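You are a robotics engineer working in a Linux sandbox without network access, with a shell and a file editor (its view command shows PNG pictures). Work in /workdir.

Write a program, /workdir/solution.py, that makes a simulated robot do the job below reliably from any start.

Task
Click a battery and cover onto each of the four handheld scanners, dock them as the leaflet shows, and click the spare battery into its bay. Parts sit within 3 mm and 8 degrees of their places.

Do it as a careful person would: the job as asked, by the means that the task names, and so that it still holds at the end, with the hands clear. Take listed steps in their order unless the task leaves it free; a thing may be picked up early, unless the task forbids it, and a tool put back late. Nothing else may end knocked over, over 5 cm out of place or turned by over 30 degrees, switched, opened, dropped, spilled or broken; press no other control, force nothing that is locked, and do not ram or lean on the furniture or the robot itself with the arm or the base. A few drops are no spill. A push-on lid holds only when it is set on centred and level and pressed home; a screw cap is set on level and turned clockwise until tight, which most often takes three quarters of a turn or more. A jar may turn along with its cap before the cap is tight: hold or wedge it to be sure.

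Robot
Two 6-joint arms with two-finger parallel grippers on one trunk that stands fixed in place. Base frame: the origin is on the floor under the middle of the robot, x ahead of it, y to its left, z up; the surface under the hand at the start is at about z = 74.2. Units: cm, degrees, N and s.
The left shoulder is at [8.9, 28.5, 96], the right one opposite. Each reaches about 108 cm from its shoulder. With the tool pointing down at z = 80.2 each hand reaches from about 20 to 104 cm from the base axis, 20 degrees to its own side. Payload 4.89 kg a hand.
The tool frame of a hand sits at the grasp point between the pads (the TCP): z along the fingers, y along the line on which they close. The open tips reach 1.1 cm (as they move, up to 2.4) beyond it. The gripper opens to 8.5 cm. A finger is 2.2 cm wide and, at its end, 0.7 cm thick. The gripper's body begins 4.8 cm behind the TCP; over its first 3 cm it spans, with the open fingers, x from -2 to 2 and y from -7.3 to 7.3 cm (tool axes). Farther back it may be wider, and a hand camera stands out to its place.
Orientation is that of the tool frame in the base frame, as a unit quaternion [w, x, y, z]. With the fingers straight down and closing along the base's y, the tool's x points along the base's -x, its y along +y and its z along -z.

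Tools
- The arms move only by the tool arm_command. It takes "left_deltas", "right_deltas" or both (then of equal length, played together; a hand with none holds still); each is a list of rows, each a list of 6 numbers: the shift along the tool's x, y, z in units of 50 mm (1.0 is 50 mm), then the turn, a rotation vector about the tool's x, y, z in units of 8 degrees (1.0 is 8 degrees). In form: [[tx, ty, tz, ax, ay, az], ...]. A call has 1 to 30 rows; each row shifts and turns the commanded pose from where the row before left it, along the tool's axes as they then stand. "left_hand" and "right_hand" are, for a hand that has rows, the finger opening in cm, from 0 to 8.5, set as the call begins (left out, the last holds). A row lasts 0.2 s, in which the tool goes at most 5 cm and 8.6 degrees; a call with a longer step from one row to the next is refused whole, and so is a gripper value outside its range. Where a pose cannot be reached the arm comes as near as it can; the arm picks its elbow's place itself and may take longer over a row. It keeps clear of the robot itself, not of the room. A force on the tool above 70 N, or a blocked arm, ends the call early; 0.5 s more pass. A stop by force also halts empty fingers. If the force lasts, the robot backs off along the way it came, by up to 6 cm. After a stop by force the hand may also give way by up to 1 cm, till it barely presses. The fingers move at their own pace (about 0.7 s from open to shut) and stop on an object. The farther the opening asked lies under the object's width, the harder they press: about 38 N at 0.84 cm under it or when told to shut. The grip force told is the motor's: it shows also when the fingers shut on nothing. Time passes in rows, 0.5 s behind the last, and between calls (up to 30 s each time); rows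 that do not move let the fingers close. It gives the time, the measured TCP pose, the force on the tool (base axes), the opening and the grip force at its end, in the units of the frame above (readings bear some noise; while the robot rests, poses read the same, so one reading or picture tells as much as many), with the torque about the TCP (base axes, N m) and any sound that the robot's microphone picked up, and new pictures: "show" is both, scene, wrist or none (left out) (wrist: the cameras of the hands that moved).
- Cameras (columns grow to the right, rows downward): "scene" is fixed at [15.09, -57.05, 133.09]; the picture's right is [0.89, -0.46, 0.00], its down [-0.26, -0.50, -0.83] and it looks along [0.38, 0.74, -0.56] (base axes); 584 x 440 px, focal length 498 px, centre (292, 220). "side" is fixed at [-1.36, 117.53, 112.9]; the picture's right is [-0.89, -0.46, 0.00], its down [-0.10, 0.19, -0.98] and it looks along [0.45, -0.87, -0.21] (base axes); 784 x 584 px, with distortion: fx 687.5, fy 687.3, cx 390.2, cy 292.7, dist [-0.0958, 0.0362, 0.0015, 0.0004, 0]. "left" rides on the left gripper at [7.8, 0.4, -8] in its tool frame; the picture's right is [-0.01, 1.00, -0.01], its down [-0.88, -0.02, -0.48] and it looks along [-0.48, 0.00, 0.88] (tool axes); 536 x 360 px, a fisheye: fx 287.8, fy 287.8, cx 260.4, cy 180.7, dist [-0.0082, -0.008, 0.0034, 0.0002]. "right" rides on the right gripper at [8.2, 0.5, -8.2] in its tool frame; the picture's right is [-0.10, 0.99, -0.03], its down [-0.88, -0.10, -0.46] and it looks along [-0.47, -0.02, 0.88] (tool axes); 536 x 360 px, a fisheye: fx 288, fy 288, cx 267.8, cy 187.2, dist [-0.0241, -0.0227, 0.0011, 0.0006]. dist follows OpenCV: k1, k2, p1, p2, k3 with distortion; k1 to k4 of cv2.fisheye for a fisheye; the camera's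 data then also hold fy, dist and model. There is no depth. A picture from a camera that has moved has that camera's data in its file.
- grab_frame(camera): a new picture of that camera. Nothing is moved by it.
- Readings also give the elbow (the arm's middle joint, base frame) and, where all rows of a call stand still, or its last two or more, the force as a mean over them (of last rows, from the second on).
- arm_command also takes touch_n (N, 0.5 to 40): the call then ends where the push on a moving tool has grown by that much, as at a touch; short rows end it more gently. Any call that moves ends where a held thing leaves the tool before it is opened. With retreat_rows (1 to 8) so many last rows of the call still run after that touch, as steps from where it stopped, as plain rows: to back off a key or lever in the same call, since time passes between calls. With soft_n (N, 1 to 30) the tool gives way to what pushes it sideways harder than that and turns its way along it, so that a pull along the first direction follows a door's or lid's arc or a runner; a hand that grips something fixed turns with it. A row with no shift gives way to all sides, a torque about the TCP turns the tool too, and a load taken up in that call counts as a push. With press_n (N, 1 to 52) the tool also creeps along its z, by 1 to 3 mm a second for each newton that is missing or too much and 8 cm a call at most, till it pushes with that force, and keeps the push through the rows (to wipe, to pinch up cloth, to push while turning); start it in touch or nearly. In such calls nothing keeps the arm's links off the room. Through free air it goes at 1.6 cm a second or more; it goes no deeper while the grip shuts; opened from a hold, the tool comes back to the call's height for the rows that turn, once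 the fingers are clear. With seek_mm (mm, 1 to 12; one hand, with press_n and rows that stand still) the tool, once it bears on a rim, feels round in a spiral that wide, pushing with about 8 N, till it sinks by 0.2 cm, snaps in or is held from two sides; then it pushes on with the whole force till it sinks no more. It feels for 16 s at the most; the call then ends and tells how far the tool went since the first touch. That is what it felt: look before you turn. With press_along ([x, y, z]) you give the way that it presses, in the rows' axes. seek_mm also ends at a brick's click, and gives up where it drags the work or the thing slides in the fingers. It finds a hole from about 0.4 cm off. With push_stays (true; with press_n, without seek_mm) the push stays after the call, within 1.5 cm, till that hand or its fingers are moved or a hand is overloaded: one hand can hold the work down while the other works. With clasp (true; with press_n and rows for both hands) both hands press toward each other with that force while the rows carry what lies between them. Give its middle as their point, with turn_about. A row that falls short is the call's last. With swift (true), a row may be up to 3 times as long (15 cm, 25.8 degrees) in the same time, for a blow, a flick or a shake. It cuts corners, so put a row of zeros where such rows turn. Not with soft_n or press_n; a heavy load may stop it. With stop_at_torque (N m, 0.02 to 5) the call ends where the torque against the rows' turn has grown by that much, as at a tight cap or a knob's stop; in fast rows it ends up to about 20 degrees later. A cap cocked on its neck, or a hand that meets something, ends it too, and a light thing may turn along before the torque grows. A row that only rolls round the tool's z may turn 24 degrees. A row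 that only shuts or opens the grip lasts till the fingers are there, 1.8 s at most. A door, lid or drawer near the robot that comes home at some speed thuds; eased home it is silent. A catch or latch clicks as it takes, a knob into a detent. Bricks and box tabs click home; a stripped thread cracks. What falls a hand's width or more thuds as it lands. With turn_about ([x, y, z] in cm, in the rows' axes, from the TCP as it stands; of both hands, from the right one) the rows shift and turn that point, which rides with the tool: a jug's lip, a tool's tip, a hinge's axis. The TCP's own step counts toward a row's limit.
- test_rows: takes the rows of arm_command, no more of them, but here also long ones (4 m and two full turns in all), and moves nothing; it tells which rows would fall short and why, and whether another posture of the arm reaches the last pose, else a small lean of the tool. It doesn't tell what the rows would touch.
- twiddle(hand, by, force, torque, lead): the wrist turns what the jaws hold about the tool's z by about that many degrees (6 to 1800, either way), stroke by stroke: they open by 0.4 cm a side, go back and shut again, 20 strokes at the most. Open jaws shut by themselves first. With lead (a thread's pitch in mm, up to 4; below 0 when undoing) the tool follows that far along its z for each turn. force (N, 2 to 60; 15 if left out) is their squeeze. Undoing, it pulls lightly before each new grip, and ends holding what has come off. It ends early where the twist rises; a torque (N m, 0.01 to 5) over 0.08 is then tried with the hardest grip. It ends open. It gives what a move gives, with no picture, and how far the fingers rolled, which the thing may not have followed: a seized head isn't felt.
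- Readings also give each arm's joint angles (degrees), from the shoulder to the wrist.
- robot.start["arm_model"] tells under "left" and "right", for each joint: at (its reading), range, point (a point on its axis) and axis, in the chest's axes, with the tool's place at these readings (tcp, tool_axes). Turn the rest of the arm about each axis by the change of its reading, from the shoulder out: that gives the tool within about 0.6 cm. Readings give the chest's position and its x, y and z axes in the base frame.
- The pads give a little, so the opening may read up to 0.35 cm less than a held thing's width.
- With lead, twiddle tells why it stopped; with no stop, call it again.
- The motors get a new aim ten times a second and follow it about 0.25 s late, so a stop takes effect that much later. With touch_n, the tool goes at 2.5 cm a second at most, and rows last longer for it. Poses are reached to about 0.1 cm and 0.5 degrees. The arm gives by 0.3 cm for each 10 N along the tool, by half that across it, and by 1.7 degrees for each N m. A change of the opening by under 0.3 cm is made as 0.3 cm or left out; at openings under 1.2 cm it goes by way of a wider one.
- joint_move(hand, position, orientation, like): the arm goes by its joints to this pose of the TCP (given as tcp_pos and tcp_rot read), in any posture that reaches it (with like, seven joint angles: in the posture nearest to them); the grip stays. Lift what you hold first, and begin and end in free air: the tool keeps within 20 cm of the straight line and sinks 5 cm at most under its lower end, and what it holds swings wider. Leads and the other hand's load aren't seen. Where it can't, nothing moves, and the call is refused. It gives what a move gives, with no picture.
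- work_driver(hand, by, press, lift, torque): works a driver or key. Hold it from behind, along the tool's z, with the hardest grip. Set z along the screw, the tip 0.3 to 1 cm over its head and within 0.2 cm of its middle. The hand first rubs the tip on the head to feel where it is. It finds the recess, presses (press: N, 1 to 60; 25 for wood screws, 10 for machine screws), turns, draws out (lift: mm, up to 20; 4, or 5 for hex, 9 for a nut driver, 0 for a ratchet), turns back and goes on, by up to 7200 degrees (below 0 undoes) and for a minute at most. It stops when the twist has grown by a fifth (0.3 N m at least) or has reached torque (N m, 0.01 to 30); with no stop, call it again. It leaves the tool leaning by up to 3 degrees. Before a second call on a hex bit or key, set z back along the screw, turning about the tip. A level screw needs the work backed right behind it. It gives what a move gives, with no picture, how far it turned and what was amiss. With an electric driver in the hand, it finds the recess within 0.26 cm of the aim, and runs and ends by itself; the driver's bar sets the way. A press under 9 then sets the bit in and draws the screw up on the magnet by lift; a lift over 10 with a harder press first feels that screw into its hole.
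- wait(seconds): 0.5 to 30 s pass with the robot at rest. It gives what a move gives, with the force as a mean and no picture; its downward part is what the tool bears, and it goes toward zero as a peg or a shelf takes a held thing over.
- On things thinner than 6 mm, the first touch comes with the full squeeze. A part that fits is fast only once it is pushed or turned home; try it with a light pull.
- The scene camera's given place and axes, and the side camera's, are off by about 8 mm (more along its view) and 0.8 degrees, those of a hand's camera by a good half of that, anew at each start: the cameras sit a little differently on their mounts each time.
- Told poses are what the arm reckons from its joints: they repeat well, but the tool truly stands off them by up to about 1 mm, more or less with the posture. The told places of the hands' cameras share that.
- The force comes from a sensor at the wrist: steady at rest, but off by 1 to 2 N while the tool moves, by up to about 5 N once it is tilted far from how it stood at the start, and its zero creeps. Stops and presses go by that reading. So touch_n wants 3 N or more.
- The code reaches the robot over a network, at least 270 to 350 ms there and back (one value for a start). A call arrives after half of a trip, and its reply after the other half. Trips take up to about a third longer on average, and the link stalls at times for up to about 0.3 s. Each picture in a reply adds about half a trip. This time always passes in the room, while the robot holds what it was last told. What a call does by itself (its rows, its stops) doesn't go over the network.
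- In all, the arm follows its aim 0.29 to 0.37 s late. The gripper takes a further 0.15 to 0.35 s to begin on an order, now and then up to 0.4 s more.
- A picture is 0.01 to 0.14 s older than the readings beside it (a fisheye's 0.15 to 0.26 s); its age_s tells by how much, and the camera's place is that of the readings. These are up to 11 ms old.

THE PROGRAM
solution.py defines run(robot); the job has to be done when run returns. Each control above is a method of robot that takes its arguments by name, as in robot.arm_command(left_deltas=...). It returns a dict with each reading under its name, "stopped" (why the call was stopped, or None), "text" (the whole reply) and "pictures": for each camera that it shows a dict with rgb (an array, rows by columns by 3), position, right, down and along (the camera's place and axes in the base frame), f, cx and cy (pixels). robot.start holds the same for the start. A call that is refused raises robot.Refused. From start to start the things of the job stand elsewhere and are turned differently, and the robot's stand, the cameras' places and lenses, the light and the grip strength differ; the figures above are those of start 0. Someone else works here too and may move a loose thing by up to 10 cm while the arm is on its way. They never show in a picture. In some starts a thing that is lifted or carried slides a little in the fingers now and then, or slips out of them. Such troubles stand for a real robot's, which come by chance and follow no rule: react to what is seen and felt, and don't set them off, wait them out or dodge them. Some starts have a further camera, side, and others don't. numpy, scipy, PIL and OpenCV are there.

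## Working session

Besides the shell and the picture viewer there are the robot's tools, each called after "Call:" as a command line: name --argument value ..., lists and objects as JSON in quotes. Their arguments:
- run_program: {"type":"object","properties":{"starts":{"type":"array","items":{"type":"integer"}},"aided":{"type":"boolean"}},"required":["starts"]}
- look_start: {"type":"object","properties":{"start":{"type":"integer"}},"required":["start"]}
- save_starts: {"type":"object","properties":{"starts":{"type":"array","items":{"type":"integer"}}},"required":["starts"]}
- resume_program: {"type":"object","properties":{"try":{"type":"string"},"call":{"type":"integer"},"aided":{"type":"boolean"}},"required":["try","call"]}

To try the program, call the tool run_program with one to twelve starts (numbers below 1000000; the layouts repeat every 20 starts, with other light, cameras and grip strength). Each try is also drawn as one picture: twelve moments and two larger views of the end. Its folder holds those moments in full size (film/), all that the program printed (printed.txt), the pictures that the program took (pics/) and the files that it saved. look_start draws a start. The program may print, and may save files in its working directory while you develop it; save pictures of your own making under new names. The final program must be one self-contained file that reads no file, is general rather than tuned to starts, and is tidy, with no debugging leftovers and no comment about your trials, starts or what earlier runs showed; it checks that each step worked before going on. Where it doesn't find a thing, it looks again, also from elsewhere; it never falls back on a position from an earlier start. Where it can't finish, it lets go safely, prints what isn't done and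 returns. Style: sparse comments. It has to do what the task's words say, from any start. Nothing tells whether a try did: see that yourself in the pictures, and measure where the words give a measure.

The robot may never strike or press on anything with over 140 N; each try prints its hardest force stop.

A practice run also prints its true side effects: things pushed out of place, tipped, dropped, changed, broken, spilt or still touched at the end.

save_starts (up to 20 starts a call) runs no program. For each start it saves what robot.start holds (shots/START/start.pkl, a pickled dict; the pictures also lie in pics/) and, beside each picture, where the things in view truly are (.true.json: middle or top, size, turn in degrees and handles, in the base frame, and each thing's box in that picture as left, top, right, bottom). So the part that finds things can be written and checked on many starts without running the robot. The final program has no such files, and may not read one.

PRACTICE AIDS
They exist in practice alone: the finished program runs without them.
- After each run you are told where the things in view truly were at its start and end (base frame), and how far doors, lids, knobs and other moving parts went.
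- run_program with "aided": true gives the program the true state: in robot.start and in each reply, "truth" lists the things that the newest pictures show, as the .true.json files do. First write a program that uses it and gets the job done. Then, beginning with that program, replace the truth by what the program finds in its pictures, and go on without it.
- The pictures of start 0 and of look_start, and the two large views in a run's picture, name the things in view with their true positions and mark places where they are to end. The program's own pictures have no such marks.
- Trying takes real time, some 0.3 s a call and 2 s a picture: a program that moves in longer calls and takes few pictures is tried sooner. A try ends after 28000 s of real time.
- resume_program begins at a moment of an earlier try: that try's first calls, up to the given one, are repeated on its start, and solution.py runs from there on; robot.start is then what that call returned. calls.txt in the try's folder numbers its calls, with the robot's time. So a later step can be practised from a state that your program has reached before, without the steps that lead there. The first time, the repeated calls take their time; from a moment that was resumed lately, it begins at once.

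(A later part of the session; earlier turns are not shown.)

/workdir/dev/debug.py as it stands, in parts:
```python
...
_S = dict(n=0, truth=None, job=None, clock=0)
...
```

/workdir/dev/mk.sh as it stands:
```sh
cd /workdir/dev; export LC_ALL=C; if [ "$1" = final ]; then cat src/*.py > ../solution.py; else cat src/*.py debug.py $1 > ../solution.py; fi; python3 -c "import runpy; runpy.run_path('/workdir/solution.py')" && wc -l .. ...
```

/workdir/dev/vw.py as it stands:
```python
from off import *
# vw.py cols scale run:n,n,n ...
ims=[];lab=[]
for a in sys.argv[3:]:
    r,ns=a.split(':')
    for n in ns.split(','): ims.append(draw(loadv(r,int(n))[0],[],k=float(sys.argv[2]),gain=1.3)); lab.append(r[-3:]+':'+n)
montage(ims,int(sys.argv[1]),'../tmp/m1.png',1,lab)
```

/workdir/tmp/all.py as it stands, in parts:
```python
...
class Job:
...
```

Call:
run_program --starts '[300,301,302,303,304,305,306,307,308,309]'

```text
start 300: the program ran to its end; ended at 3781 s after 1163 calls; force stops 1, the hardest at 70 N; side effects: none; picture: runs/035_start300/film.png
truly, at the start (base frame, cm): charging dock middle [65.8, 8.7, 76.3], turned -88.0 degrees; handheld scanner middle [38.2, 33.9, 75.3], turned -3.0 degrees; handheld scanner middle [43.9, 12.9, 75.3], turned -58.0 degrees; handheld scanner middle [45.5, 1.6, 75.3], turned -84.0 degrees; handheld scanner middle [48.2, -11.1, 75.3], turned -79.0 degrees; scanner battery middle [67.8, 39.5, 74.8], turned 29.0 degrees; scanner battery middle [47.3, 38.6, 74.8], turned -11.0 degrees; scanner battery middle [55.3, -22.2, 74.8], turned 20.0 degrees; scanner battery middle [77.1, 3.8, 74.8], turned -161.0 degrees; scanner battery middle [45.3, 29.4, 74.8], turned 83.0 degrees; battery cover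 middle [46.1, -22.3, 75.0], turned -4.0 degrees; battery cover middle [58.3, 32.5, 75.0], turned 158.0 degrees; battery cover middle [64.5, -18.2, 75.0], turned 28.0 degrees; battery cover middle [58.7, 44.7, 75.0], turned 63.0 degrees; orange plug middle [63.4, 50.3, 74.8], turned -114.0 degrees; orange lead middle [49.8, 52.4, 74.5]
truly, at the end (base frame, cm): charging dock middle [65.8, 8.7, 76.3], turned -88.0 degrees; handheld scanner middle [38.2, 33.9, 75.3], turned -3.0 degrees; handheld scanner middle [43.9, 12.9, 75.3], turned -58.0 degrees; handheld scanner middle [45.5, 1.6, 75.3], turned -84.0 degrees; handheld scanner middle [48.2, -11.1, 75.3], turned -79.0 degrees; scanner battery middle [67.8, 39.5, 74.8], turned 29.0 degrees; scanner battery middle [47.3, 38.6, 74.8], turned -11.0 degrees; scanner battery middle [55.3, -22.2, 74.8], turned 20.0 degrees; scanner battery middle [77.1, 3.8, 74.8], turned -161.0 degrees; scanner battery middle [45.3, 29.4, 74.8], turned 83.0 degrees; battery cover middle [46.1, -22.3, 75.0], turned -4.0 degrees; battery cover middle [58.3, 32.5, 75.0], turned 158.0 degrees; battery cover middle [64.5, -18.2, 75.0], turned 28.0 degrees; battery cover middle [58.7, 44.7, 75.0], turned 63.0 degrees; orange lead middle [47.2, 54.5, 74.5]; orange plug middle [34.6, 59.6, 74.8], turned 12.0 degrees
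not all four covers are in sight
not all four covers are in sight
not all four covers are in sight
not all four covers are in sight
not all four covers are in sight
stopped in row 28 (left hand): the force on the tool passed its limit at 70 N (the readings are from after the stop); the commanded pose is now the measured one
not all four covers are in sight
not all four covers are in sight
not all four covers are in sight
not all four covers are in sight
not all four covers are in sight
not all four covers are in sight
not all four covers are in sight
not all four covers are in sight
not done: everything

start 301: the program ran to its end; ended at 844 s after 323 calls; force stops 0; side effects: none; picture: runs/035_start301/film.png
truly, at the start (base frame, cm): charging dock middle [77.1, -7.5, 76.2], turned -102.0 degrees; handheld scanner middle [87.7, -12.6, 75.2], turned -20.0 degrees; handheld scanner middle [58.4, -1.1, 75.2], turned -105.0 degrees; handheld scanner middle [57.2, -12.3, 75.2], turned -103.0 degrees; handheld scanner middle [56.9, -21.2, 75.2], turned -105.0 degrees; scanner battery middle [66.9, 10.7, 74.7], turned -164.0 degrees; scanner battery middle [58.3, 8.7, 74.7], turned 119.0 degrees; scanner battery middle [79.2, 16.8, 74.7], turned -60.0 degrees; scanner battery middle [100.8, 19.7, 74.7], turned 129.0 degrees; scanner battery middle [80.3, -34.6, 74.7], turned -109.0 degrees; battery cover middle [48.0, -34.7, 74.9], turned 9.0 degrees; battery cover middle [58.1, -32.2, 74.9], turned -27.0 degrees; battery cover middle [69.7, -34.8, 74.9], turned 118.0 degrees; battery cover middle [61.6, 19.7, 74.9], turned -133.0 degrees; orange plug middle [65.1, 30.6, 74.7], turned -113.0 degrees; orange lead middle [79.2, 28.3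, 74.4]
truly, at the end (base frame, cm): charging dock middle [77.1, -7.5, 76.2], turned -102.0 degrees; handheld scanner middle [81.4, -4.0, 82.9], turned 78.0 degrees; handheld scanner middle [77.7, -21.1, 82.9], turned 78.0 degrees; handheld scanner middle [82.7, 4.8, 82.9], turned 78.0 degrees; handheld scanner middle [79.5, -12.6, 82.9], turned 78.0 degrees; scanner battery middle [74.2, -6.9, 76.2], turned -102.0 degrees; scanner battery middle [79.1, -21.4, 83.5], turned 78.0 degrees; scanner battery middle [84.0, 4.5, 83.7], turned -102.0 degrees; scanner battery middle [82.7, -4.3, 83.5], turned -102.0 degrees; scanner battery middle [80.9, -12.9, 83.5], turned 78.0 degrees; battery cover middle [84.2, 4.4, 83.7], turned 78.0 degrees; battery cover middle [81.1, -12.9, 83.5], turned -102.0 degrees; battery cover middle [82.9, -4.4, 83.5], turned 78.0 degrees; battery cover middle [79.2, -21.4, 83.5], turned -102.0 degrees; small parcel middle [54.4, -56.3, 78.7], turned -96.0 degrees; small parcel middle [55.2, -48.2, 78.1], turned -97.0 degrees
the left hand missed the battery
done

start 302: the program ran to its end; ended at 864 s after 328 calls; force stops 0; side effects: none; picture: runs/035_start302/film.png
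truly, at the start (base frame, cm): charging dock middle [76.5, 20.3, 76.6], turned -91.0 degrees; handheld scanner middle [55.7, 31.0, 75.6], turned -66.0 degrees; handheld scanner middle [59.0, 23.2, 75.6], turned -73.0 degrees; handheld scanner middle [59.1, 15.3, 75.6], turned -78.0 degrees; handheld scanner middle [59.9, 2.1, 75.6], turned -108.0 degrees; scanner battery middle [61.3, 50.5, 75.2], turned 138.0 degrees; scanner battery middle [50.3, 50.3, 75.2], turned 25.0 degrees; scanner battery middle [79.8, -1.9, 75.2], turned -103.0 degrees; scanner battery middle [55.2, 41.6, 75.2], turned -80.0 degrees; scanner battery middle [66.4, -7.7, 75.2], turned -15.0 degrees; battery cover middle [58.6, -8.4, 75.3], turned 148.0 degrees; battery cover middle [80.7, 44.1, 75.3], turned -100.0 degrees; battery cover middle [87.5, 24.3, 75.3], turned 166.0 degrees; battery cover middle [92.0, -5.4, 75.3], turned 163.0 degrees; small parcel middle [65.1, -24.6, 78.5], turned -70.0 degrees; small parcel middle [79.1, -21.3, 77.9], turned -69.0 degrees
truly, at the end (base frame, cm): charging dock middle [76.5, 20.3, 76.6], turned -91.0 degrees; handheld scanner middle [79.8, 7.1, 83.3], turned 89.0 degrees; handheld scanner middle [80.0, 15.9, 83.3], turned 89.0 degrees; handheld scanner middle [80.1, 24.7, 83.3], turned 89.0 degrees; handheld scanner middle [80.2, 33.5, 83.3], turned 89.0 degrees; scanner battery middle [81.4, 15.9, 83.9], turned 89.0 degrees; scanner battery middle [81.2, 7.0, 83.9], turned 89.0 degrees; scanner battery middle [81.6, 33.5, 83.9], turned -91.0 degrees; scanner battery middle [81.5, 24.7, 83.9], turned -91.0 degrees; scanner battery middle [73.6, 20.4, 76.6], turned 89.0 degrees; battery cover middle [81.8, 33.5, 83.9], turned 89.0 degrees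; battery cover middle [81.4, 7.0, 83.9], turned 89.0 degrees; battery cover middle [81.5, 15.9, 83.9], turned 89.0 degrees; battery cover middle [81.7, 24.7, 83.9], turned 89.0 degrees; orange plug middle [48.5, 58.0, 75.1], turned -69.0 degrees; orange plug middle [50.1, 62.9, 75.1], turned -75.0 degrees
the right hand missed the battery
done

start 303: the program ran to its end; ended at 811 s after 304 calls; force stops 0; side effects: none; picture: runs/035_start303/film.png
truly, at the start (base frame, cm): charging dock middle [75.6, 14.0, 75.6], turned -78.0 degrees; handheld scanner middle [52.4, 27.7, 74.6], turned -86.0 degrees; handheld scanner middle [57.9, 15.1, 74.6], turned -80.0 degrees; handheld scanner middle [57.1, 5.7, 74.6], turned -76.0 degrees; handheld scanner middle [62.5, -2.8, 74.6], turned -76.0 degrees; scanner battery middle [58.2, 41.3, 74.2], turned 26.0 degrees; scanner battery middle [68.9, 40.5, 74.2], turned 77.0 degrees; scanner battery middle [56.3, -13.1, 74.2], turned -170.0 degrees; scanner battery middle [45.9, 40.6, 74.2], turned -173.0 degrees; scanner battery middle [84.8, 26.7, 74.2], turned -168.0 degrees; battery cover middle [71.0, -10.5, 74.3], turned -43.0 degrees; battery cover middle [68.9, 49.0, 74.3], turned -132.0 degrees; battery cover middle [95.8, -16.5, 74.3], turned -161.0 degrees; battery cover middle [88.5, -7.8, 74.3], turned 3.0 degrees; small parcel middle [68.1, -31.7, 77.5], turned -79.0 degrees; orange plug middle [50.7, 51.9, 74.1], turned -18.0 degrees
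truly, at the end (base frame, cm): charging dock middle [75.6, 14.1, 75.6], turned -78.0 degrees; handheld scanner middle [81.8, 1.9, 82.3], turned 102.0 degrees; handheld scanner middle [80.0, 10.5, 82.3], turned 102.0 degrees; handheld scanner middle [78.1, 19.2, 82.3], turned 102.0 degrees; handheld scanner middle [76.3, 27.8, 82.3], turned 102.0 degrees; scanner battery middle [81.3, 10.8, 82.9], turned 102.0 degrees; scanner battery middle [72.7, 13.5, 75.6], turned 102.0 degrees; scanner battery middle [77.7, 28.1, 82.9], turned -78.0 degrees; scanner battery middle [83.1, 2.2, 82.9], turned -78.0 degrees; scanner battery middle [79.4, 19.5, 82.9], turned -78.0 degrees; battery cover middle [77.8, 28.1, 82.9], turned -78.0 degrees; battery cover middle [83.3, 2.2, 82.9], turned -78.0 degrees; battery cover middle [79.6, 19.6, 82.9], turned -78.0 degrees; battery cover middle [81.5, 10.8, 82.9], turned 102.0 degrees; orange plug middle [45.5, 58.0, 74.1], turned -111.0 degrees; orange plug middle [39.6, 62.7, 74.1], turned 13.0 degrees
done

start 304: the program ran to its end; ended at 1248 s after 449 calls; force stops 0; side effects: none; picture: runs/035_start304/film.png
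truly, at the start (base frame, cm): charging dock middle [72.5, -7.9, 76.7], turned -100.0 degrees; handheld scanner middle [59.2, 8.4, 75.7], turned -99.0 degrees; handheld scanner middle [55.7, 0.6, 75.7], turned -103.0 degrees; handheld scanner middle [54.1, -9.9, 75.7], turned -97.0 degrees; handheld scanner middle [53.6, -19.5, 75.7], turned -106.0 degrees; scanner battery middle [56.6, 23.2, 75.3], turned -179.0 degrees; scanner battery middle [55.4, -29.8, 75.3], turned 100.0 degrees; scanner battery middle [89.9, 19.8, 75.3], turned 107.0 degrees; scanner battery middle [86.1, -3.4, 75.3], turned 143.0 degrees; scanner battery middle [78.4, 22.0, 75.3], turned 165.0 degrees; battery cover middle [47.1, -25.4, 75.5], turned -100.0 degrees; battery cover middle [61.9, 18.3, 75.5], turned 163.0 degrees; battery cover middle [64.1, -37.5, 75.5], turned -31.0 degrees; battery cover middle [74.2, -38.3, 75.5], turned -152.0 degrees; small parcel middle [67.1, -54.3, 78.0], turned -102.0 degrees; small parcel middle [53.6, -49.5, 78.6], turned -103.0 degrees
truly, at the end (base frame, cm): charging dock middle [72.5, -7.9, 76.7], turned -100.0 degrees; handheld scanner middle [73.6, -21.5, 83.4], turned 80.0 degrees; handheld scanner middle [76.8, -4.2, 83.4], turned 80.0 degrees; handheld scanner middle [78.4, 4.5, 83.4], turned 80.0 degrees; handheld scanner middle [75.2, -12.8, 83.4], turned 80.0 degrees; scanner battery middle [69.6, -7.3, 76.7], turned -100.0 degrees; scanner battery middle [76.5, -13.0, 84.0], turned 80.0 degrees; scanner battery middle [78.2, -4.5, 84.0], turned -100.0 degrees; scanner battery middle [79.7, 4.3, 84.0], turned 80.0 degrees; scanner battery middle [74.9, -21.7, 84.0], turned -100.0 degrees; battery cover middle [79.9, 4.2, 84.0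], turned -100.0 degrees; battery cover middle [75.1, -21.7, 84.0], turned 80.0 degrees; battery cover middle [76.7, -13.1, 84.0], turned -100.0 degrees; battery cover middle [78.3, -4.5, 84.0], turned -100.0 degrees; small parcel middle [52.0, -57.4, 79.2], turned -102.0 degrees; small parcel middle [53.6, -49.5, 78.6], turned -103.0 degrees
the battery slipped out of the left hand
the battery slipped out of the left hand
the scanner slipped out of the right hand
the scanner slipped out of the left hand
the scanner slipped out of the left hand
the scanner slipped out of the right hand
done

start 305: the program ran to its end; ended at 758 s after 285 calls; force stops 0; side effects: none; picture: runs/035_start305/film.png
truly, at the start (base frame, cm): charging dock middle [73.7, -24.8, 75.7], turned -102.0 degrees; handheld scanner middle [60.0, -7.9, 74.7], turned 64.0 degrees; handheld scanner middle [56.9, -17.2, 74.7], turned -108.0 degrees; handheld scanner middle [55.5, -25.8, 74.7], turned -113.0 degrees; handheld scanner middle [53.2, -36.0, 74.7], turned -94.0 degrees; scanner battery middle [85.4, -28.0, 74.2], turned -30.0 degrees; scanner battery middle [58.6, 2.3, 74.2], turned -113.0 degrees; scanner battery middle [69.9, 9.3, 74.2], turned 40.0 degrees; scanner battery middle [65.9, -51.3, 74.2], turned -164.0 degrees; scanner battery middle [91.9, -6.6, 74.2], turned 163.0 degrees; battery cover middle [74.5, -0.8, 74.4], turned 4.0 degrees; battery cover middle [57.8, -47.5, 74.4], turned 17.0 degrees; battery cover middle [81.6, -44.8, 74.4], turned -179.0 degrees; battery cover middle [45.8, -51.4, 74.4], turned -128.0 degrees; small parcel middle [51.0, -65.6, 77.6], turned -99.0 degrees; orange plug middle [63.5, 16.6, 74.2], turned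 -97.0 degrees
truly, at the end (base frame, cm): charging dock middle [73.7, -24.8, 75.7], turned -102.0 degrees; handheld scanner middle [74.3, -38.4, 82.4], turned 78.0 degrees; handheld scanner middle [76.2, -29.9, 82.4], turned 78.0 degrees; handheld scanner middle [78.1, -21.4, 82.4], turned 78.0 degrees; handheld scanner middle [80.0, -12.7, 82.4], turned 78.0 degrees; scanner battery middle [79.4, -21.7, 83.0], turned -102.0 degrees; scanner battery middle [70.9, -24.2, 75.7], turned -102.0 degrees; scanner battery middle [75.6, -38.7, 83.0], turned -102.0 degrees; scanner battery middle [81.3, -13.0, 83.0], turned -102.0 degrees; scanner battery middle [77.5, -30.2, 83.0], turned 78.0 degrees; battery cover middle [75.8, -38.8, 83.0], turned 78.0 degrees; battery cover middle [79.6, -21.7, 83.0], turned 78.0 degrees; battery cover middle [77.7, -30.2, 83.0], turned -102.0 degrees; battery cover middle [81.5, -13.0, 83.0], turned 78.0 degrees; small parcel middle [51.0, -65.6, 77.6], turned -99.0 degrees; small parcel middle [50.0, -73.6, 78.2], turned -98.0 degrees
done

start 306: the program ran to its end; ended at 981 s after 371 calls; force stops 0; side effects: none; picture: runs/035_start306/film.png
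truly, at the start (base frame, cm): charging dock middle [63.6, 0.0, 75.2], turned -89.0 degrees; handheld scanner middle [45.6, 15.5, 74.2], turned -98.0 degrees; handheld scanner middle [46.8, 6.1, 74.2], turned -80.0 degrees; handheld scanner middle [47.9, -2.7, 74.2], turned -89.0 degrees; handheld scanner middle [47.3, -14.4, 74.2], turned -79.0 degrees; scanner battery middle [44.1, 23.5, 73.7], turned -2.0 degrees; scanner battery middle [78.0, -26.6, 73.7], turned 96.0 degrees; scanner battery middle [44.2, 31.2, 73.7], turned 119.0 degrees; scanner battery middle [75.0, 16.5, 73.7], turned -107.0 degrees; scanner battery middle [54.4, -21.8, 73.7], turned -164.0 degrees; battery cover middle [41.0, -25.9, 73.9], turned -149.0 degrees; battery cover middle [64.3, -28.6, 73.9], turned -49.0 degrees; battery cover middle [56.4, 29.5, 73.9], turned -136.0 degrees; battery cover middle [68.9, 29.9, 73.9], turned -119.0 degrees; small parcel middle [45.7, -41.7, 77.1], turned -90.0 degrees; small parcel middle [59.9, -43.4, 76.5], turned -89.0 degrees
truly, at the end (base frame, cm): charging dock middle [63.6, 0.0, 75.2], turned -89.0 degrees; handheld scanner middle [67.1, 4.5, 81.9], turned 91.0 degrees; handheld scanner middle [67.0, 13.3, 81.9], turned 91.0 degrees; handheld scanner middle [67.2, -4.3, 81.9], turned 91.0 degrees; handheld scanner middle [67.3, -13.1, 81.9], turned 91.0 degrees; scanner battery middle [68.4, 4.5, 82.5], turned 91.0 degrees; scanner battery middle [68.6, -13.1, 82.5], turned -89.0 degrees; scanner battery middle [68.4, 13.3, 82.5], turned 91.0 degrees; scanner battery middle [68.6, -4.2, 82.5], turned -89.0 degrees; scanner battery middle [60.7, 0.0, 75.2], turned 91.0 degrees; battery cover middle [68.8, -13.1, 82.5], turned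 91.0 degrees; battery cover middle [68.8, -4.2, 82.5], turned -89.0 degrees; battery cover middle [68.6, 4.5, 82.5], turned -89.0 degrees; battery cover middle [68.5, 13.3, 82.5], turned -89.0 degrees; small parcel middle [45.9, -49.8, 77.7], turned -89.0 degrees; small parcel middle [46.1, -57.8, 76.4], turned -89.0 degrees
the scanner slipped out of the left hand
done

start 307: the program ran to its end; ended at 919 s after 343 calls; force stops 0; side effects: none; picture: runs/035_start307/film.png
truly, at the start (base frame, cm): charging dock middle [79.2, 0.1, 76.1], turned -84.0 degrees; handheld scanner middle [60.1, 17.5, 75.1], turned -100.0 degrees; handheld scanner middle [60.8, 5.7, 75.1], turned -72.0 degrees; handheld scanner middle [62.1, -6.0, 75.1], turned -80.0 degrees; handheld scanner middle [62.7, -15.9, 75.1], turned -73.0 degrees; scanner battery middle [64.8, 34.8, 74.6], turned -140.0 degrees; scanner battery middle [54.9, 32.3, 74.6], turned -37.0 degrees; scanner battery middle [59.9, -25.0, 74.6], turned -167.0 degrees; scanner battery middle [73.8, 33.6, 74.6], turned 167.0 degrees; scanner battery middle [88.4, 30.8, 74.6], turned -152.0 degrees; battery cover middle [80.0, 24.5, 74.8], turned 128.0 degrees; battery cover middle [67.8, -25.0, 74.8], turned 12.0 degrees; battery cover middle [82.1, -25.1, 74.8], turned 11.0 degrees; battery cover middle [94.2, -22.0, 74.8], turned -16.0 degrees; orange plug middle [56.2, 40.6, 74.6], turned -89.0 degrees; orange plug middle [55.8, 44.6, 74.6], turned -57.0 degrees
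truly, at the end (base frame, cm): charging dock middle [79.2, 0.1, 76.1], turned -84.0 degrees; handheld scanner middle [82.3, 4.9, 82.8], turned 96.0 degrees; handheld scanner middle [84.2, -12.7, 82.8], turned 96.0 degrees; handheld scanner middle [81.4, 13.5, 82.8], turned 96.0 degrees; handheld scanner middle [83.3, -4.0, 82.8], turned 96.0 degrees; scanner battery middle [85.6, -12.5, 83.4], turned -84.0 degrees; scanner battery middle [83.7, 5.0, 83.4], turned -84.0 degrees; scanner battery middle [84.7, -3.8, 83.4], turned 96.0 degrees; scanner battery middle [76.3, -0.3, 76.1], turned -84.0 degrees; scanner battery middle [82.8, 13.7, 83.4], turned -84.0 degrees; battery cover middle [83.9, 5.0, 83.4], turned 96.0 degrees; battery cover middle [84.9, -3.8, 83.4], turned 96.0 degrees; battery cover middle [83.0, 13.7, 83.4], turned -84.0 degrees; battery cover middle [85.8, -12.5, 83.4], turned -84.0 degrees; orange plug middle [49.7, 53.4, 74.6], turned 6.0 degrees; orange plug middle [53.3, 53.8, 74.6], turned 6.0 degrees
the right hand missed the battery
done

start 308: the program ran to its end; ended at 776 s after 291 calls; force stops 0; side effects: none; picture: runs/035_start308/film.png
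truly, at the start (base frame, cm): charging dock middle [72.7, 16.1, 76.9], turned -89.0 degrees; handheld scanner middle [51.8, 30.6, 75.9], turned -67.0 degrees; handheld scanner middle [56.8, 16.5, 75.9], turned -156.0 degrees; handheld scanner middle [86.9, 9.6, 75.9], turned 180.0 degrees; handheld scanner middle [56.5, -1.3, 75.9], turned -90.0 degrees; scanner battery middle [76.1, -10.7, 75.4], turned -57.0 degrees; scanner battery middle [74.0, 43.1, 75.4], turned -57.0 degrees; scanner battery middle [65.3, 43.8, 75.4], turned -144.0 degrees; scanner battery middle [44.8, 48.8, 75.4], turned 102.0 degrees; scanner battery middle [66.7, 54.2, 75.4], turned 122.0 degrees; battery cover middle [53.9, -14.4, 75.6], turned 9.0 degrees; battery cover middle [62.0, -12.5, 75.6], turned -161.0 degrees; battery cover middle [50.0, 39.1, 75.6], turned 78.0 degrees; battery cover middle [92.7, -5.9, 75.6], turned -48.0 degrees; small parcel middle [63.6, -25.4, 78.7], turned -82.0 degrees; small parcel middle [78.0, -25.0, 78.1], turned -80.0 degrees
truly, at the end (base frame, cm): charging dock middle [72.7, 16.1, 76.9], turned -89.0 degrees; handheld scanner middle [76.2, 11.7, 83.6], turned 91.0 degrees; handheld scanner middle [76.2, 20.5, 83.6], turned 91.0 degrees; handheld scanner middle [76.4, 2.9, 83.6], turned 91.0 degrees; handheld scanner middle [76.0, 29.3, 83.6], turned 91.0 degrees; scanner battery middle [77.4, 29.3, 84.2], turned -89.0 degrees; scanner battery middle [77.8, 2.9, 84.2], turned -89.0 degrees; scanner battery middle [77.5, 20.5, 84.2], turned -89.0 degrees; scanner battery middle [77.6, 11.8, 84.2], turned -89.0 degrees; scanner battery middle [69.8, 16.0, 76.8], turned 91.0 degrees; battery cover middle [77.5, 29.3, 84.2], turned 91.0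 degrees; battery cover middle [77.9, 2.9, 84.2], turned -89.0 degrees; battery cover middle [77.8, 11.8, 84.2], turned 91.0 degrees; battery cover middle [77.7, 20.6, 84.2], turned -89.0 degrees; orange plug middle [46.0, 54.7, 75.4], turned -80.0 degrees; orange plug middle [46.4, 59.1, 75.4], turned -87.0 degrees
done

start 309: the program ran to its end; ended at 920 s after 334 calls; force stops 0; side effects: none; picture: runs/035_start309/film.png
truly, at the start (base frame, cm): charging dock middle [70.7, 11.3, 75.4], turned 86.0 degrees; handheld scanner middle [68.4, 35.0, 74.4], turned -83.0 degrees; handheld scanner middle [51.9, 13.5, 74.4], turned -88.0 degrees; handheld scanner middle [51.8, 2.7, 74.4], turned 102.0 degrees; handheld scanner middle [53.6, -8.8, 74.4], turned -97.0 degrees; scanner battery middle [42.6, 36.8, 74.0], turned -5.0 degrees; scanner battery middle [52.7, 36.9, 74.0], turned 32.0 degrees; scanner battery middle [83.6, 2.1, 74.0], turned 170.0 degrees; scanner battery middle [88.8, 43.4, 74.0], turned -18.0 degrees; scanner battery middle [65.7, 43.9, 74.0], turned -107.0 degrees; battery cover middle [51.1, -21.6, 74.2], turned 38.0 degrees; battery cover middle [60.2, -20.3, 74.2], turned -33.0 degrees; battery cover middle [70.3, -17.7, 74.2], turned 107.0 degrees; battery cover middle [81.6, -15.2, 74.2], turned 101.0 degrees; orange lead middle [58.3, 46.8, 73.7]; orange plug middle [71.1, 53.5, 73.9], turned -61.0 degrees
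truly, at the end (base frame, cm): charging dock middle [70.7, 11.3, 75.4], turned 86.0 degrees; handheld scanner middle [66.9, 7.2, 82.1], turned -94.0 degrees; handheld scanner middle [67.5, 15.9, 82.1], turned -94.0 degrees; handheld scanner middle [66.3, -1.6, 82.1], turned -94.0 degrees; handheld scanner middle [68.1, 24.6, 82.1], turned -94.0 degrees; scanner battery middle [73.6, 11.1, 75.4], turned 86.0 degrees; scanner battery middle [66.1, 16.0, 82.7], turned -94.0 degrees; scanner battery middle [66.7, 24.7, 82.7], turned -94.0 degrees; scanner battery middle [64.9, -1.5, 82.7], turned 86.0 degrees; scanner battery middle [65.5, 7.3, 82.7], turned 86.0 degrees; battery cover middle [66.5, 24.7, 82.7], turned -94.0 degrees; battery cover middle [64.8, -1.5, 82.7], turned -94.0 degrees; battery cover middle [65.4, 7.3, 82.7], turned -94.0 degrees; battery cover middle [65.9, 16.0, 82.7], turned -94.0 degrees; orange plug middle [44.5, 53.2, 73.9], turned -56.0 degrees; orange plug middle [40.9, 61.7, 73.9], turned 9.0 degrees
done
```

```bash
cd /workdir/dev && cat > short.py <<'E'

_step = Job.step
def _st(self):
    _S['steps'] = _S.get('steps', 0) + 1
    if not self.surveyed and _S['steps'] > 2: return True
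    return _step(self)
Job.step = _st
E
bash mk.sh short.py; ls ../runs/035_start300 ../runs/035_start300/pics | head -20; grep -n "limit" -B6 ../runs/035_start300/calls.txt | cut -c1-250 | head -20; sed -n 1,5p ../runs/035_start300/calls.txt | cut -c1-250
```

```text
1991 ../solution.py
../runs/035_start300:
calls.txt
film
film.png
pics
printed.txt
solution.py

../runs/035_start300/pics:
000_left.json
000_left.png
000_right.json
000_right.png
000_scene.json
000_scene.png
000_side.json
000_side.png
004_left.json
004_left.png
006_left.json
1 3.3 s arm_command
2 7.1 s arm_command
3 7.5 s grab_frame
4 10.1 s arm_command
5 10.5 s grab_frame
```

Call:
run_program --starts '[300,301,302,307]' --aided true

```text
start 300: the program ran to its end; ended at 599 s after 173 calls; force stops 0; side effects: none; picture: runs/036_start300/film.png
truly, at the start (base frame, cm): charging dock middle [65.8, 8.7, 76.3], turned -88.0 degrees; handheld scanner middle [38.2, 33.9, 75.3], turned -3.0 degrees; handheld scanner middle [43.9, 12.9, 75.3], turned -58.0 degrees; handheld scanner middle [45.5, 1.6, 75.3], turned -84.0 degrees; handheld scanner middle [48.2, -11.1, 75.3], turned -79.0 degrees; scanner battery middle [67.8, 39.5, 74.8], turned 29.0 degrees; scanner battery middle [47.3, 38.6, 74.8], turned -11.0 degrees; scanner battery middle [55.3, -22.2, 74.8], turned 20.0 degrees; scanner battery middle [77.1, 3.8, 74.8], turned -161.0 degrees; scanner battery middle [45.3, 29.4, 74.8], turned 83.0 degrees; battery cover middle [46.1, -22.3, 75.0], turned -4.0 degrees; battery cover middle [58.3, 32.5, 75.0], turned 158.0 degrees; battery cover middle [64.5, -18.2, 75.0], turned 28.0 degrees; battery cover middle [58.7, 44.7, 75.0], turned 63.0 degrees; orange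 plug middle [63.4, 50.3, 74.8], turned -114.0 degrees; orange lead middle [49.8, 52.4, 74.5]
truly, at the end (base frame, cm): charging dock middle [65.8, 8.7, 76.3], turned -88.0 degrees; handheld scanner middle [38.2, 33.9, 75.3], turned -3.0 degrees; handheld scanner middle [43.9, 12.9, 75.3], turned -58.0 degrees; handheld scanner middle [45.5, 1.6, 75.3], turned -84.0 degrees; handheld scanner middle [48.2, -11.1, 75.3], turned -79.0 degrees; scanner battery middle [67.8, 39.5, 74.8], turned 29.0 degrees; scanner battery middle [47.3, 38.6, 74.8], turned -11.0 degrees; scanner battery middle [55.3, -22.2, 74.8], turned 20.0 degrees; scanner battery middle [77.1, 3.8, 74.8], turned -161.0 degrees; scanner battery middle [45.3, 29.4, 74.8], turned 83.0 degrees; battery cover middle [46.1, -22.3, 75.0], turned -4.0 degrees; battery cover middle [58.3, 32.5, 75.0], turned 158.0 degrees; battery cover middle [64.5, -18.2, 75.0], turned 28.0 degrees; battery cover middle [58.7, 44.7, 75.0], turned 63.0 degrees; orange lead middle [47.2, 54.5, 74.5]; orange plug middle [34.6, 59.6, 74.8], turned 12.0 degrees
not done: everything
cpu 175 calls 173 pics 72 clock 598.5

start 301: the program ran to its end; ended at 795 s after 300 calls; force stops 0; side effects: none; picture: runs/036_start301/film.png
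truly, at the start (base frame, cm): charging dock middle [77.1, -7.5, 76.2], turned -102.0 degrees; handheld scanner middle [87.7, -12.6, 75.2], turned -20.0 degrees; handheld scanner middle [58.4, -1.1, 75.2], turned -105.0 degrees; handheld scanner middle [57.2, -12.3, 75.2], turned -103.0 degrees; handheld scanner middle [56.9, -21.2, 75.2], turned -105.0 degrees; scanner battery middle [66.9, 10.7, 74.7], turned -164.0 degrees; scanner battery middle [58.3, 8.7, 74.7], turned 119.0 degrees; scanner battery middle [79.2, 16.8, 74.7], turned -60.0 degrees; scanner battery middle [100.8, 19.7, 74.7], turned 129.0 degrees; scanner battery middle [80.3, -34.6, 74.7], turned -109.0 degrees; battery cover middle [48.0, -34.7, 74.9], turned 9.0 degrees; battery cover middle [58.1, -32.2, 74.9], turned -27.0 degrees; battery cover middle [69.7, -34.8, 74.9], turned 118.0 degrees; battery cover middle [61.6, 19.7, 74.9], turned -133.0 degrees; orange plug middle [65.1, 30.6, 74.7], turned -113.0 degrees; orange lead middle [79.2, 28.3, 74.4]
truly, at the end (base frame, cm): charging dock middle [77.0, -7.5, 76.2], turned -102.0 degrees; handheld scanner middle [79.5, -12.6, 82.9], turned 77.0 degrees; handheld scanner middle [77.1, -21.0, 82.9], turned 78.0 degrees; handheld scanner middle [83.3, 4.7, 82.9], turned 78.0 degrees; handheld scanner middle [81.4, -3.9, 82.9], turned 78.0 degrees; scanner battery middle [74.2, -6.9, 76.2], turned -103.0 degrees; scanner battery middle [78.4, -21.3, 83.7], turned 78.0 degrees; scanner battery middle [84.7, 4.4, 83.5], turned -102.0 degrees; scanner battery middle [80.9, -12.9, 83.5], turned -103.0 degrees; scanner battery middle [82.8, -4.2, 83.5], turned 78.0 degrees; battery cover middle [84.9, 4.4, 83.5], turned 78.0 degrees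; battery cover middle [83.0, -4.3, 83.5], turned -102.0 degrees; battery cover middle [81.1, -13.0, 83.5], turned 77.0 degrees; battery cover middle [78.6, -21.3, 83.7], turned -102.0 degrees; small parcel middle [54.4, -56.3, 78.7], turned -96.0 degrees; small parcel middle [55.2, -48.2, 78.1], turned -97.0 degrees
done
cpu 52 calls 300 pics 61 clock 794.6

start 302: the program ran to its end; ended at 850 s after 322 calls; force stops 0; side effects: none; picture: runs/036_start302/film.png
truly, at the start (base frame, cm): charging dock middle [76.5, 20.3, 76.6], turned -91.0 degrees; handheld scanner middle [55.7, 31.0, 75.6], turned -66.0 degrees; handheld scanner middle [59.0, 23.2, 75.6], turned -73.0 degrees; handheld scanner middle [59.1, 15.3, 75.6], turned -78.0 degrees; handheld scanner middle [59.9, 2.1, 75.6], turned -108.0 degrees; scanner battery middle [61.3, 50.5, 75.2], turned 138.0 degrees; scanner battery middle [50.3, 50.3, 75.2], turned 25.0 degrees; scanner battery middle [79.8, -1.9, 75.2], turned -103.0 degrees; scanner battery middle [55.2, 41.6, 75.2], turned -80.0 degrees; scanner battery middle [66.4, -7.7, 75.2], turned -15.0 degrees; battery cover middle [58.6, -8.4, 75.3], turned 148.0 degrees; battery cover middle [80.7, 44.1, 75.3], turned -100.0 degrees; battery cover middle [87.5, 24.3, 75.3], turned 166.0 degrees; battery cover middle [92.0, -5.4, 75.3], turned 163.0 degrees; small parcel middle [65.1, -24.6, 78.5], turned -70.0 degrees; small parcel middle [79.1, -21.3, 77.9], turned -69.0 degrees
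truly, at the end (base frame, cm): charging dock middle [76.5, 20.3, 76.6], turned -91.0 degrees; handheld scanner middle [79.8, 7.1, 83.3], turned 89.0 degrees; handheld scanner middle [80.0, 16.0, 83.3], turned 89.0 degrees; handheld scanner middle [80.1, 24.8, 83.3], turned 89.0 degrees; handheld scanner middle [80.2, 33.5, 83.3], turned 89.0 degrees; scanner battery middle [81.4, 15.9, 83.9], turned 89.0 degrees; scanner battery middle [81.2, 7.1, 83.9], turned 89.0 degrees; scanner battery middle [81.6, 33.5, 83.9], turned -91.0 degrees; scanner battery middle [81.5, 24.7, 83.9], turned -91.0 degrees; scanner battery middle [73.6, 20.4, 76.6], turned 89.0 degrees; battery cover middle [81.8, 33.5, 83.9], turned 89.0 degrees; battery cover middle [81.4, 7.1, 83.9], turned 89.0 degrees; battery cover middle [81.5, 15.9, 83.9], turned 89.0 degrees; battery cover middle [81.7, 24.7, 83.9], turned 89.0 degrees; orange plug middle [48.5, 58.0, 75.1], turned -69.0 degrees; orange plug middle [50.1, 62.9, 75.1], turned -75.0 degrees
done
cpu 49 calls 322 pics 65 clock 849.9

start 307: the program ran to its end; ended at 871 s after 329 calls; force stops 0; side effects: none; picture: runs/036_start307/film.png
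truly, at the start (base frame, cm): charging dock middle [79.2, 0.1, 76.1], turned -84.0 degrees; handheld scanner middle [60.1, 17.5, 75.1], turned -100.0 degrees; handheld scanner middle [60.8, 5.7, 75.1], turned -72.0 degrees; handheld scanner middle [62.1, -6.0, 75.1], turned -80.0 degrees; handheld scanner middle [62.7, -15.9, 75.1], turned -73.0 degrees; scanner battery middle [64.8, 34.8, 74.6], turned -140.0 degrees; scanner battery middle [54.9, 32.3, 74.6], turned -37.0 degrees; scanner battery middle [59.9, -25.0, 74.6], turned -167.0 degrees; scanner battery middle [73.8, 33.6, 74.6], turned 167.0 degrees; scanner battery middle [88.4, 30.8, 74.6], turned -152.0 degrees; battery cover middle [80.0, 24.5, 74.8], turned 128.0 degrees; battery cover middle [67.8, -25.0, 74.8], turned 12.0 degrees; battery cover middle [82.1, -25.1, 74.8], turned 11.0 degrees; battery cover middle [94.2, -22.0, 74.8], turned -16.0 degrees; orange plug middle [56.2, 40.6, 74.6], turned -89.0 degrees; orange plug middle [55.8, 44.6, 74.6], turned -57.0 degrees
truly, at the end (base frame, cm): charging dock middle [79.2, 0.1, 76.1], turned -84.0 degrees; handheld scanner middle [84.2, -12.7, 82.8], turned 96.0 degrees; handheld scanner middle [83.3, -3.9, 82.8], turned 96.0 degrees; handheld scanner middle [81.3, 13.6, 82.8], turned 96.0 degrees; handheld scanner middle [82.3, 4.9, 82.8], turned 96.0 degrees; scanner battery middle [84.6, -3.8, 83.4], turned -84.0 degrees; scanner battery middle [85.5, -12.5, 83.4], turned -84.0 degrees; scanner battery middle [83.7, 5.0, 83.4], turned -84.0 degrees; scanner battery middle [76.3, -0.3, 76.1], turned -84.0 degrees; scanner battery middle [82.7, 13.8, 83.4], turned -84.0 degrees; battery cover middle [85.7, -12.5, 83.4], turned 96.0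 degrees; battery cover middle [83.8, 5.0, 83.4], turned 96.0 degrees; battery cover middle [82.9, 13.8, 83.4], turned -84.0 degrees; battery cover middle [84.8, -3.8, 83.4], turned -84.0 degrees; orange plug middle [49.7, 53.4, 74.6], turned 6.0 degrees; orange plug middle [53.3, 53.8, 74.6], turned 6.0 degrees
done
cpu 50 calls 329 pics 63 clock 871.2
```

```bash
cd /workdir/dev && head -50 ../runs/036_start300/log.txt | cut -c1-170; for s in 301 302 307; do grep -n "missed" -B5 -A9 ../runs/036_start$s/log.txt | cut -c1-190; done; grep -n "straighten" -A6 ../runs/036_start301/log.txt | cut -c1-170; grep tilts ../runs/036_start301/log.txt
```

```text
[0s #0] survey
[0s #0] overview
    v12 confirm DOCK(65.8,8.8,-88) True sup 0.93 shown 0.72 err [-0.04  0.08 -0.1 ] yaw 0.2 tilt 0
[74s #27] inspect . 21
    v13 search COVER [(0.73, 58.7, 44.7, 63), (0.73, 58.7, 44.7, 63), (0.73, 58.7, 44.7, 63)]
[107s #29] inspect . 21
    v14 search COVER [(0.68, 46.1, -22.3, -4), (0.68, 46.1, -22.3, 176), (0.66, 46.1, -22.3, -4)]
[114s #32] inspect . 21
    v15 search COVER []
[120s #34] inspect . 21
    v16 search COVER []
[124s #36] inspect . 21
    v17 search COVER []
[128s #38] inspect . 21
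    v18 search COVER []
[130s #40] overview
[155s #50] inspect . 21
    v23 search COVER []
[180s #52] inspect . 21
    v24 search COVER []
[183s #54] inspect . 21
    v25 search COVER []
[187s #56] overview
[212s #66] inspect . 21
    v30 search COVER []
[249s #69] inspect . 21
    v31 search COVER []
[256s #72] overview
not all four covers are in sight
[281s #82] survey
[281s #82] overview
    v47 confirm DOCK(65.8,8.8,-88) True sup 0.94 shown 0.75 err [-0.04  0.08 -0.08] yaw 0.2 tilt 0
[357s #109] inspect . 21
    v48 search COVER [(0.72, 58.7, 44.7, 63), (0.72, 58.7, 44.7, 63), (0.71, 58.7, 44.7, 63)]
[391s #111] inspect . 21
    v49 search COVER [(0.65, 46.1, -22.3, -4), (0.64, 46.1, -22.3, -4), (0.63, 46.1, -22.3, 176)]
[398s #114] inspect . 21
    v50 search COVER []
[402s #116] inspect . 21
    v51 search COVER []
[405s #118] overview
[430s #128] inspect . 21
    v56 search COVER []
[463s #131] inspect . 21
    v57 search COVER []
[469s #134] inspect . 21
    v58 search COVER []
[476s #136] inspect . 21
    v59 search COVER []
[478s #138] inspect . 21
117:[692s #255] straighten COVERED(82.3,5.0,78)
118-    v50 confirm DOCK(77.1,-7.4,-102) True sup 0.91 shown 0.63 err [-0.04  0.11 -0.1 ] yaw -0.5 tilt 0
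119:[700s #258] straighten COVERED(80.4,-3.6,78)
120-    v51 confirm DOCK(77.0,-7.4,-102) True sup 0.93 shown 0.66 err [-0.07  0.06 -0.1 ] yaw -0.3 tilt 0
121:[703s #260] straighten COVERED(78.5,-12.3,78)
122-    v52 confirm DOCK(77.1,-7.4,-102) True sup 0.93 shown 0.68 err [-0.03  0.1  -0.1 ] yaw -0.3 tilt 0
123:[712s #263] straighten COVERED(76.7,-20.8,78)
124-    v53 confirm DOCK(77.1,-7.4,-102) True sup 0.95 shown 0.63 err [ 0.    0.06 -0.1 ] yaw -0.3 tilt 0
125-[715s #265] pick left BATTERY(67.0,10.8,16) grip(w3.6,p1.8,lean12,c0.0)
126-    v54 confirm BATTERY(66.9,10.8,16) True sup 1.00 shown 1.00 err [ 0.03  0.08 -0.05] yaw -0.4 tilt 0
127-[736s #272] insert left [DOCK(77.1,-7.4,-102)]
128-    v55 grip BATTERY shift [0.08 0.04 0.04] turn [0.09 0.   0.06] sup 1.00/1.00 shown 1.00 err [ 0.02  0.08 -0.1 ] yaw -0.5 tilt 0
129-    v55 confirm DOCK(77.0,-7.4,-102) True sup 0.84 shown 0.50 err [-0.13  0.12 -0.1 ] yaw -0.4 tilt 0
--
135:[754s #282] straighten COVERED(82.2,5.0,78)
136-    v57 confirm STOCKED(77.0,-7.4,-102) True sup 0.83 shown 0.64 err [ 0.01  0.12 -0.1 ] yaw -0.5 tilt 0
137:[757s #284] straighten COVERED(80.4,-3.6,78)
138-    v58 confirm STOCKED(77.0,-7.4,-102) True sup 0.93 shown 0.65 err [ 0.05  0.08 -0.1 ] yaw -0.4 tilt 0
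139:[760s #286] straighten COVERED(78.5,-12.3,78)
140-    v59 confirm STOCKED(77.1,-7.4,-102) True sup 0.86 shown 0.66 err [ 0.08  0.08 -0.1 ] yaw -0.3 tilt 0
141:[769s #289] straighten COVERED(76.7,-20.8,78)
142-    v60 confirm STOCKED(77.1,-7.4,-102) True sup 0.92 shown 0.64 err [ 0.06  0.08 -0.1 ] yaw -0.2 tilt 0
143-      #294 touch_n=4.0 z=91.85 F=[1.0, -0.4, 1.0] op=0.0 heard=None 
144:[787s #296] straighten COVERED(76.7,-20.8,78)
145-    v61 confirm STOCKED(77.1,-7.4,-102) True sup 0.87 shown 0.64 err [ 0.05  0.1  -0.1 ] yaw -0.2 tilt 0
146-done
147- joints left [ -40.9  -18.9    0.    21.4   59.7   39.  -142. ] [ 36.3  72.8   0.  115.1 153.9  94.2 146.4]
148- joints right [ -40.7  -18.1    0.    36.5   81.3   39.  -150.5] [ 17.   68.    0.  136.1 154.9  95.4 146.3]
149-tilts [([79.5, -12.6, 82.9], 90), ([77.1, -21.0, 82.9], 85), ([83.3, 4.7, 82.9], 90), ([81.4, -3.9, 82.9], 90)]
150-cpu 52 calls 300 pics 61 clock 794.6
tilts [([79.5, -12.6, 82.9], 90), ([77.1, -21.0, 82.9], 85), ([83.3, 4.7, 82.9], 90), ([81.4, -3.9, 82.9], 90)]
```

```bash
cd /workdir/dev && python3 vw.py 2 1.4 036_start300:1,2,3,4; cat t37.py t38.py
```

```text
from sets import *
import os
W=[int(a) for a in sys.argv[2:]]
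for i,(s,ov,cl,T,bench) in enumerate(sets(W)):
    if i%2!=int(sys.argv[1]): continue
    sc=Scene(); f=f'../tmp/cal_{s}.pkl'
    if os.path.exists(f):
        M,sc.bench,TH=pickle.load(open(f,'rb')); sc.calibrated=True
        for v in ov: v.hand.mount_error=M[v.hand.name]
        sc.things=[Thing({x.name:x for x in WANTED}[n],p) for n,p in TH]
    else:
        for sh in (SCANNER,BATTERY): sc.discover(ov,sh)
        calibrate(ov+cl,sc); sc.discover(ov+cl,DOCK); calibrate(ov+cl,sc)
        pickle.dump(({v.hand.name:v.hand.mount_error for v in ov},sc.bench,[(t.shape.name,t.pose) for t in sc.things]),open(f,'wb'))
    sc.ground=Ground(ov,sc); t0=time.time(); C=sc.search(ov,COVER); tc=[p for sh,p in T if sh is COVER]
    cm=[max([m for m,p in C if apart(p,q)<2],default=0) for q in tc]; F=[]
    for m,p in C:
        if all(apart(p,q)>3 for q in tc+[x[1] for x in F]): F.append((m,p))
    print(s,len(sc.things),np.sort(cm),'false',np.array([m for m,p in F[:3]]),len(F),[tc[k][:2,3].round().tolist() for k in range(len(tc)) if cm[k]<.3] or '',f'{time.time()-t0:.0f}s',flush=True)
from t26 import *
import off; off.NOPLAIN=True
from sets import sets
TT={s:[p for sh,p in T if sh is COVER] for s,_,_,T,_ in sets(list(range(200,260)))}
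ims=[];lab=[]; G=[];B=[]
for d in sorted(glob.glob('../runs/02[046]_*')):
    r=d[8:]; s=int(d.split('start')[1]); k=0
    for l in open(d+'/log.txt'):
        if 'pick' in l or k>7: break
        m=re.match(r'\s+v(\d+) search COVER',l)
        if not m: continue
        k+=1; v,sc=loadv(r,int(m[1]))
        w=v.tool[:3,:3]@(-np.sin(np.radians(22)),0,np.cos(np.radians(22))); c=apply(v.tool,(8,0,-8))+21*w
        q=min(TT[s],key=lambda p:norm(p[:2,3]-c[:2])); true=norm(q[:2,3]-c[:2])<3.5
        C=sc.search([v],COVER,c[:2],8); me=C[0][0] if C else 0
        if true and C and apart(C[0][1],q)>.6: me=-me
        (G if true else B).append(round(me,2))
        if true and me<.62:
            q=frame(*q[:2,3],sc.bench,heading(q)); pl=sc.blockers(None,COVER,q); p,su,sh=fit([v],COVER,q,FLAT,(.3,2),pl)
            S=[(round(float(a),2),round(apart(b,q),1)) for a,b in spot(v,COVER,sc.bench,c[:2],8) if apart(b,q)<2.5]
            print(r,m[1],f'{me:.2f} sup {su:.2f} shown {sh:.2f} dark {sc.darkness(v,p):.2f} room {sc.has_room(COVER,p)}',S[:2]); ims.append(around(v,draw(v,[(COVER,p)],2,pl,1.4),p[:3,3],2,170)); lab.append(r[-3:]+':'+m[1])
print(np.sort(G)[:25],len(G)); print(np.sort(B)[-8:],len(B))
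montage(ims[:12],4,'../tmp/m1.png',1,lab)
```

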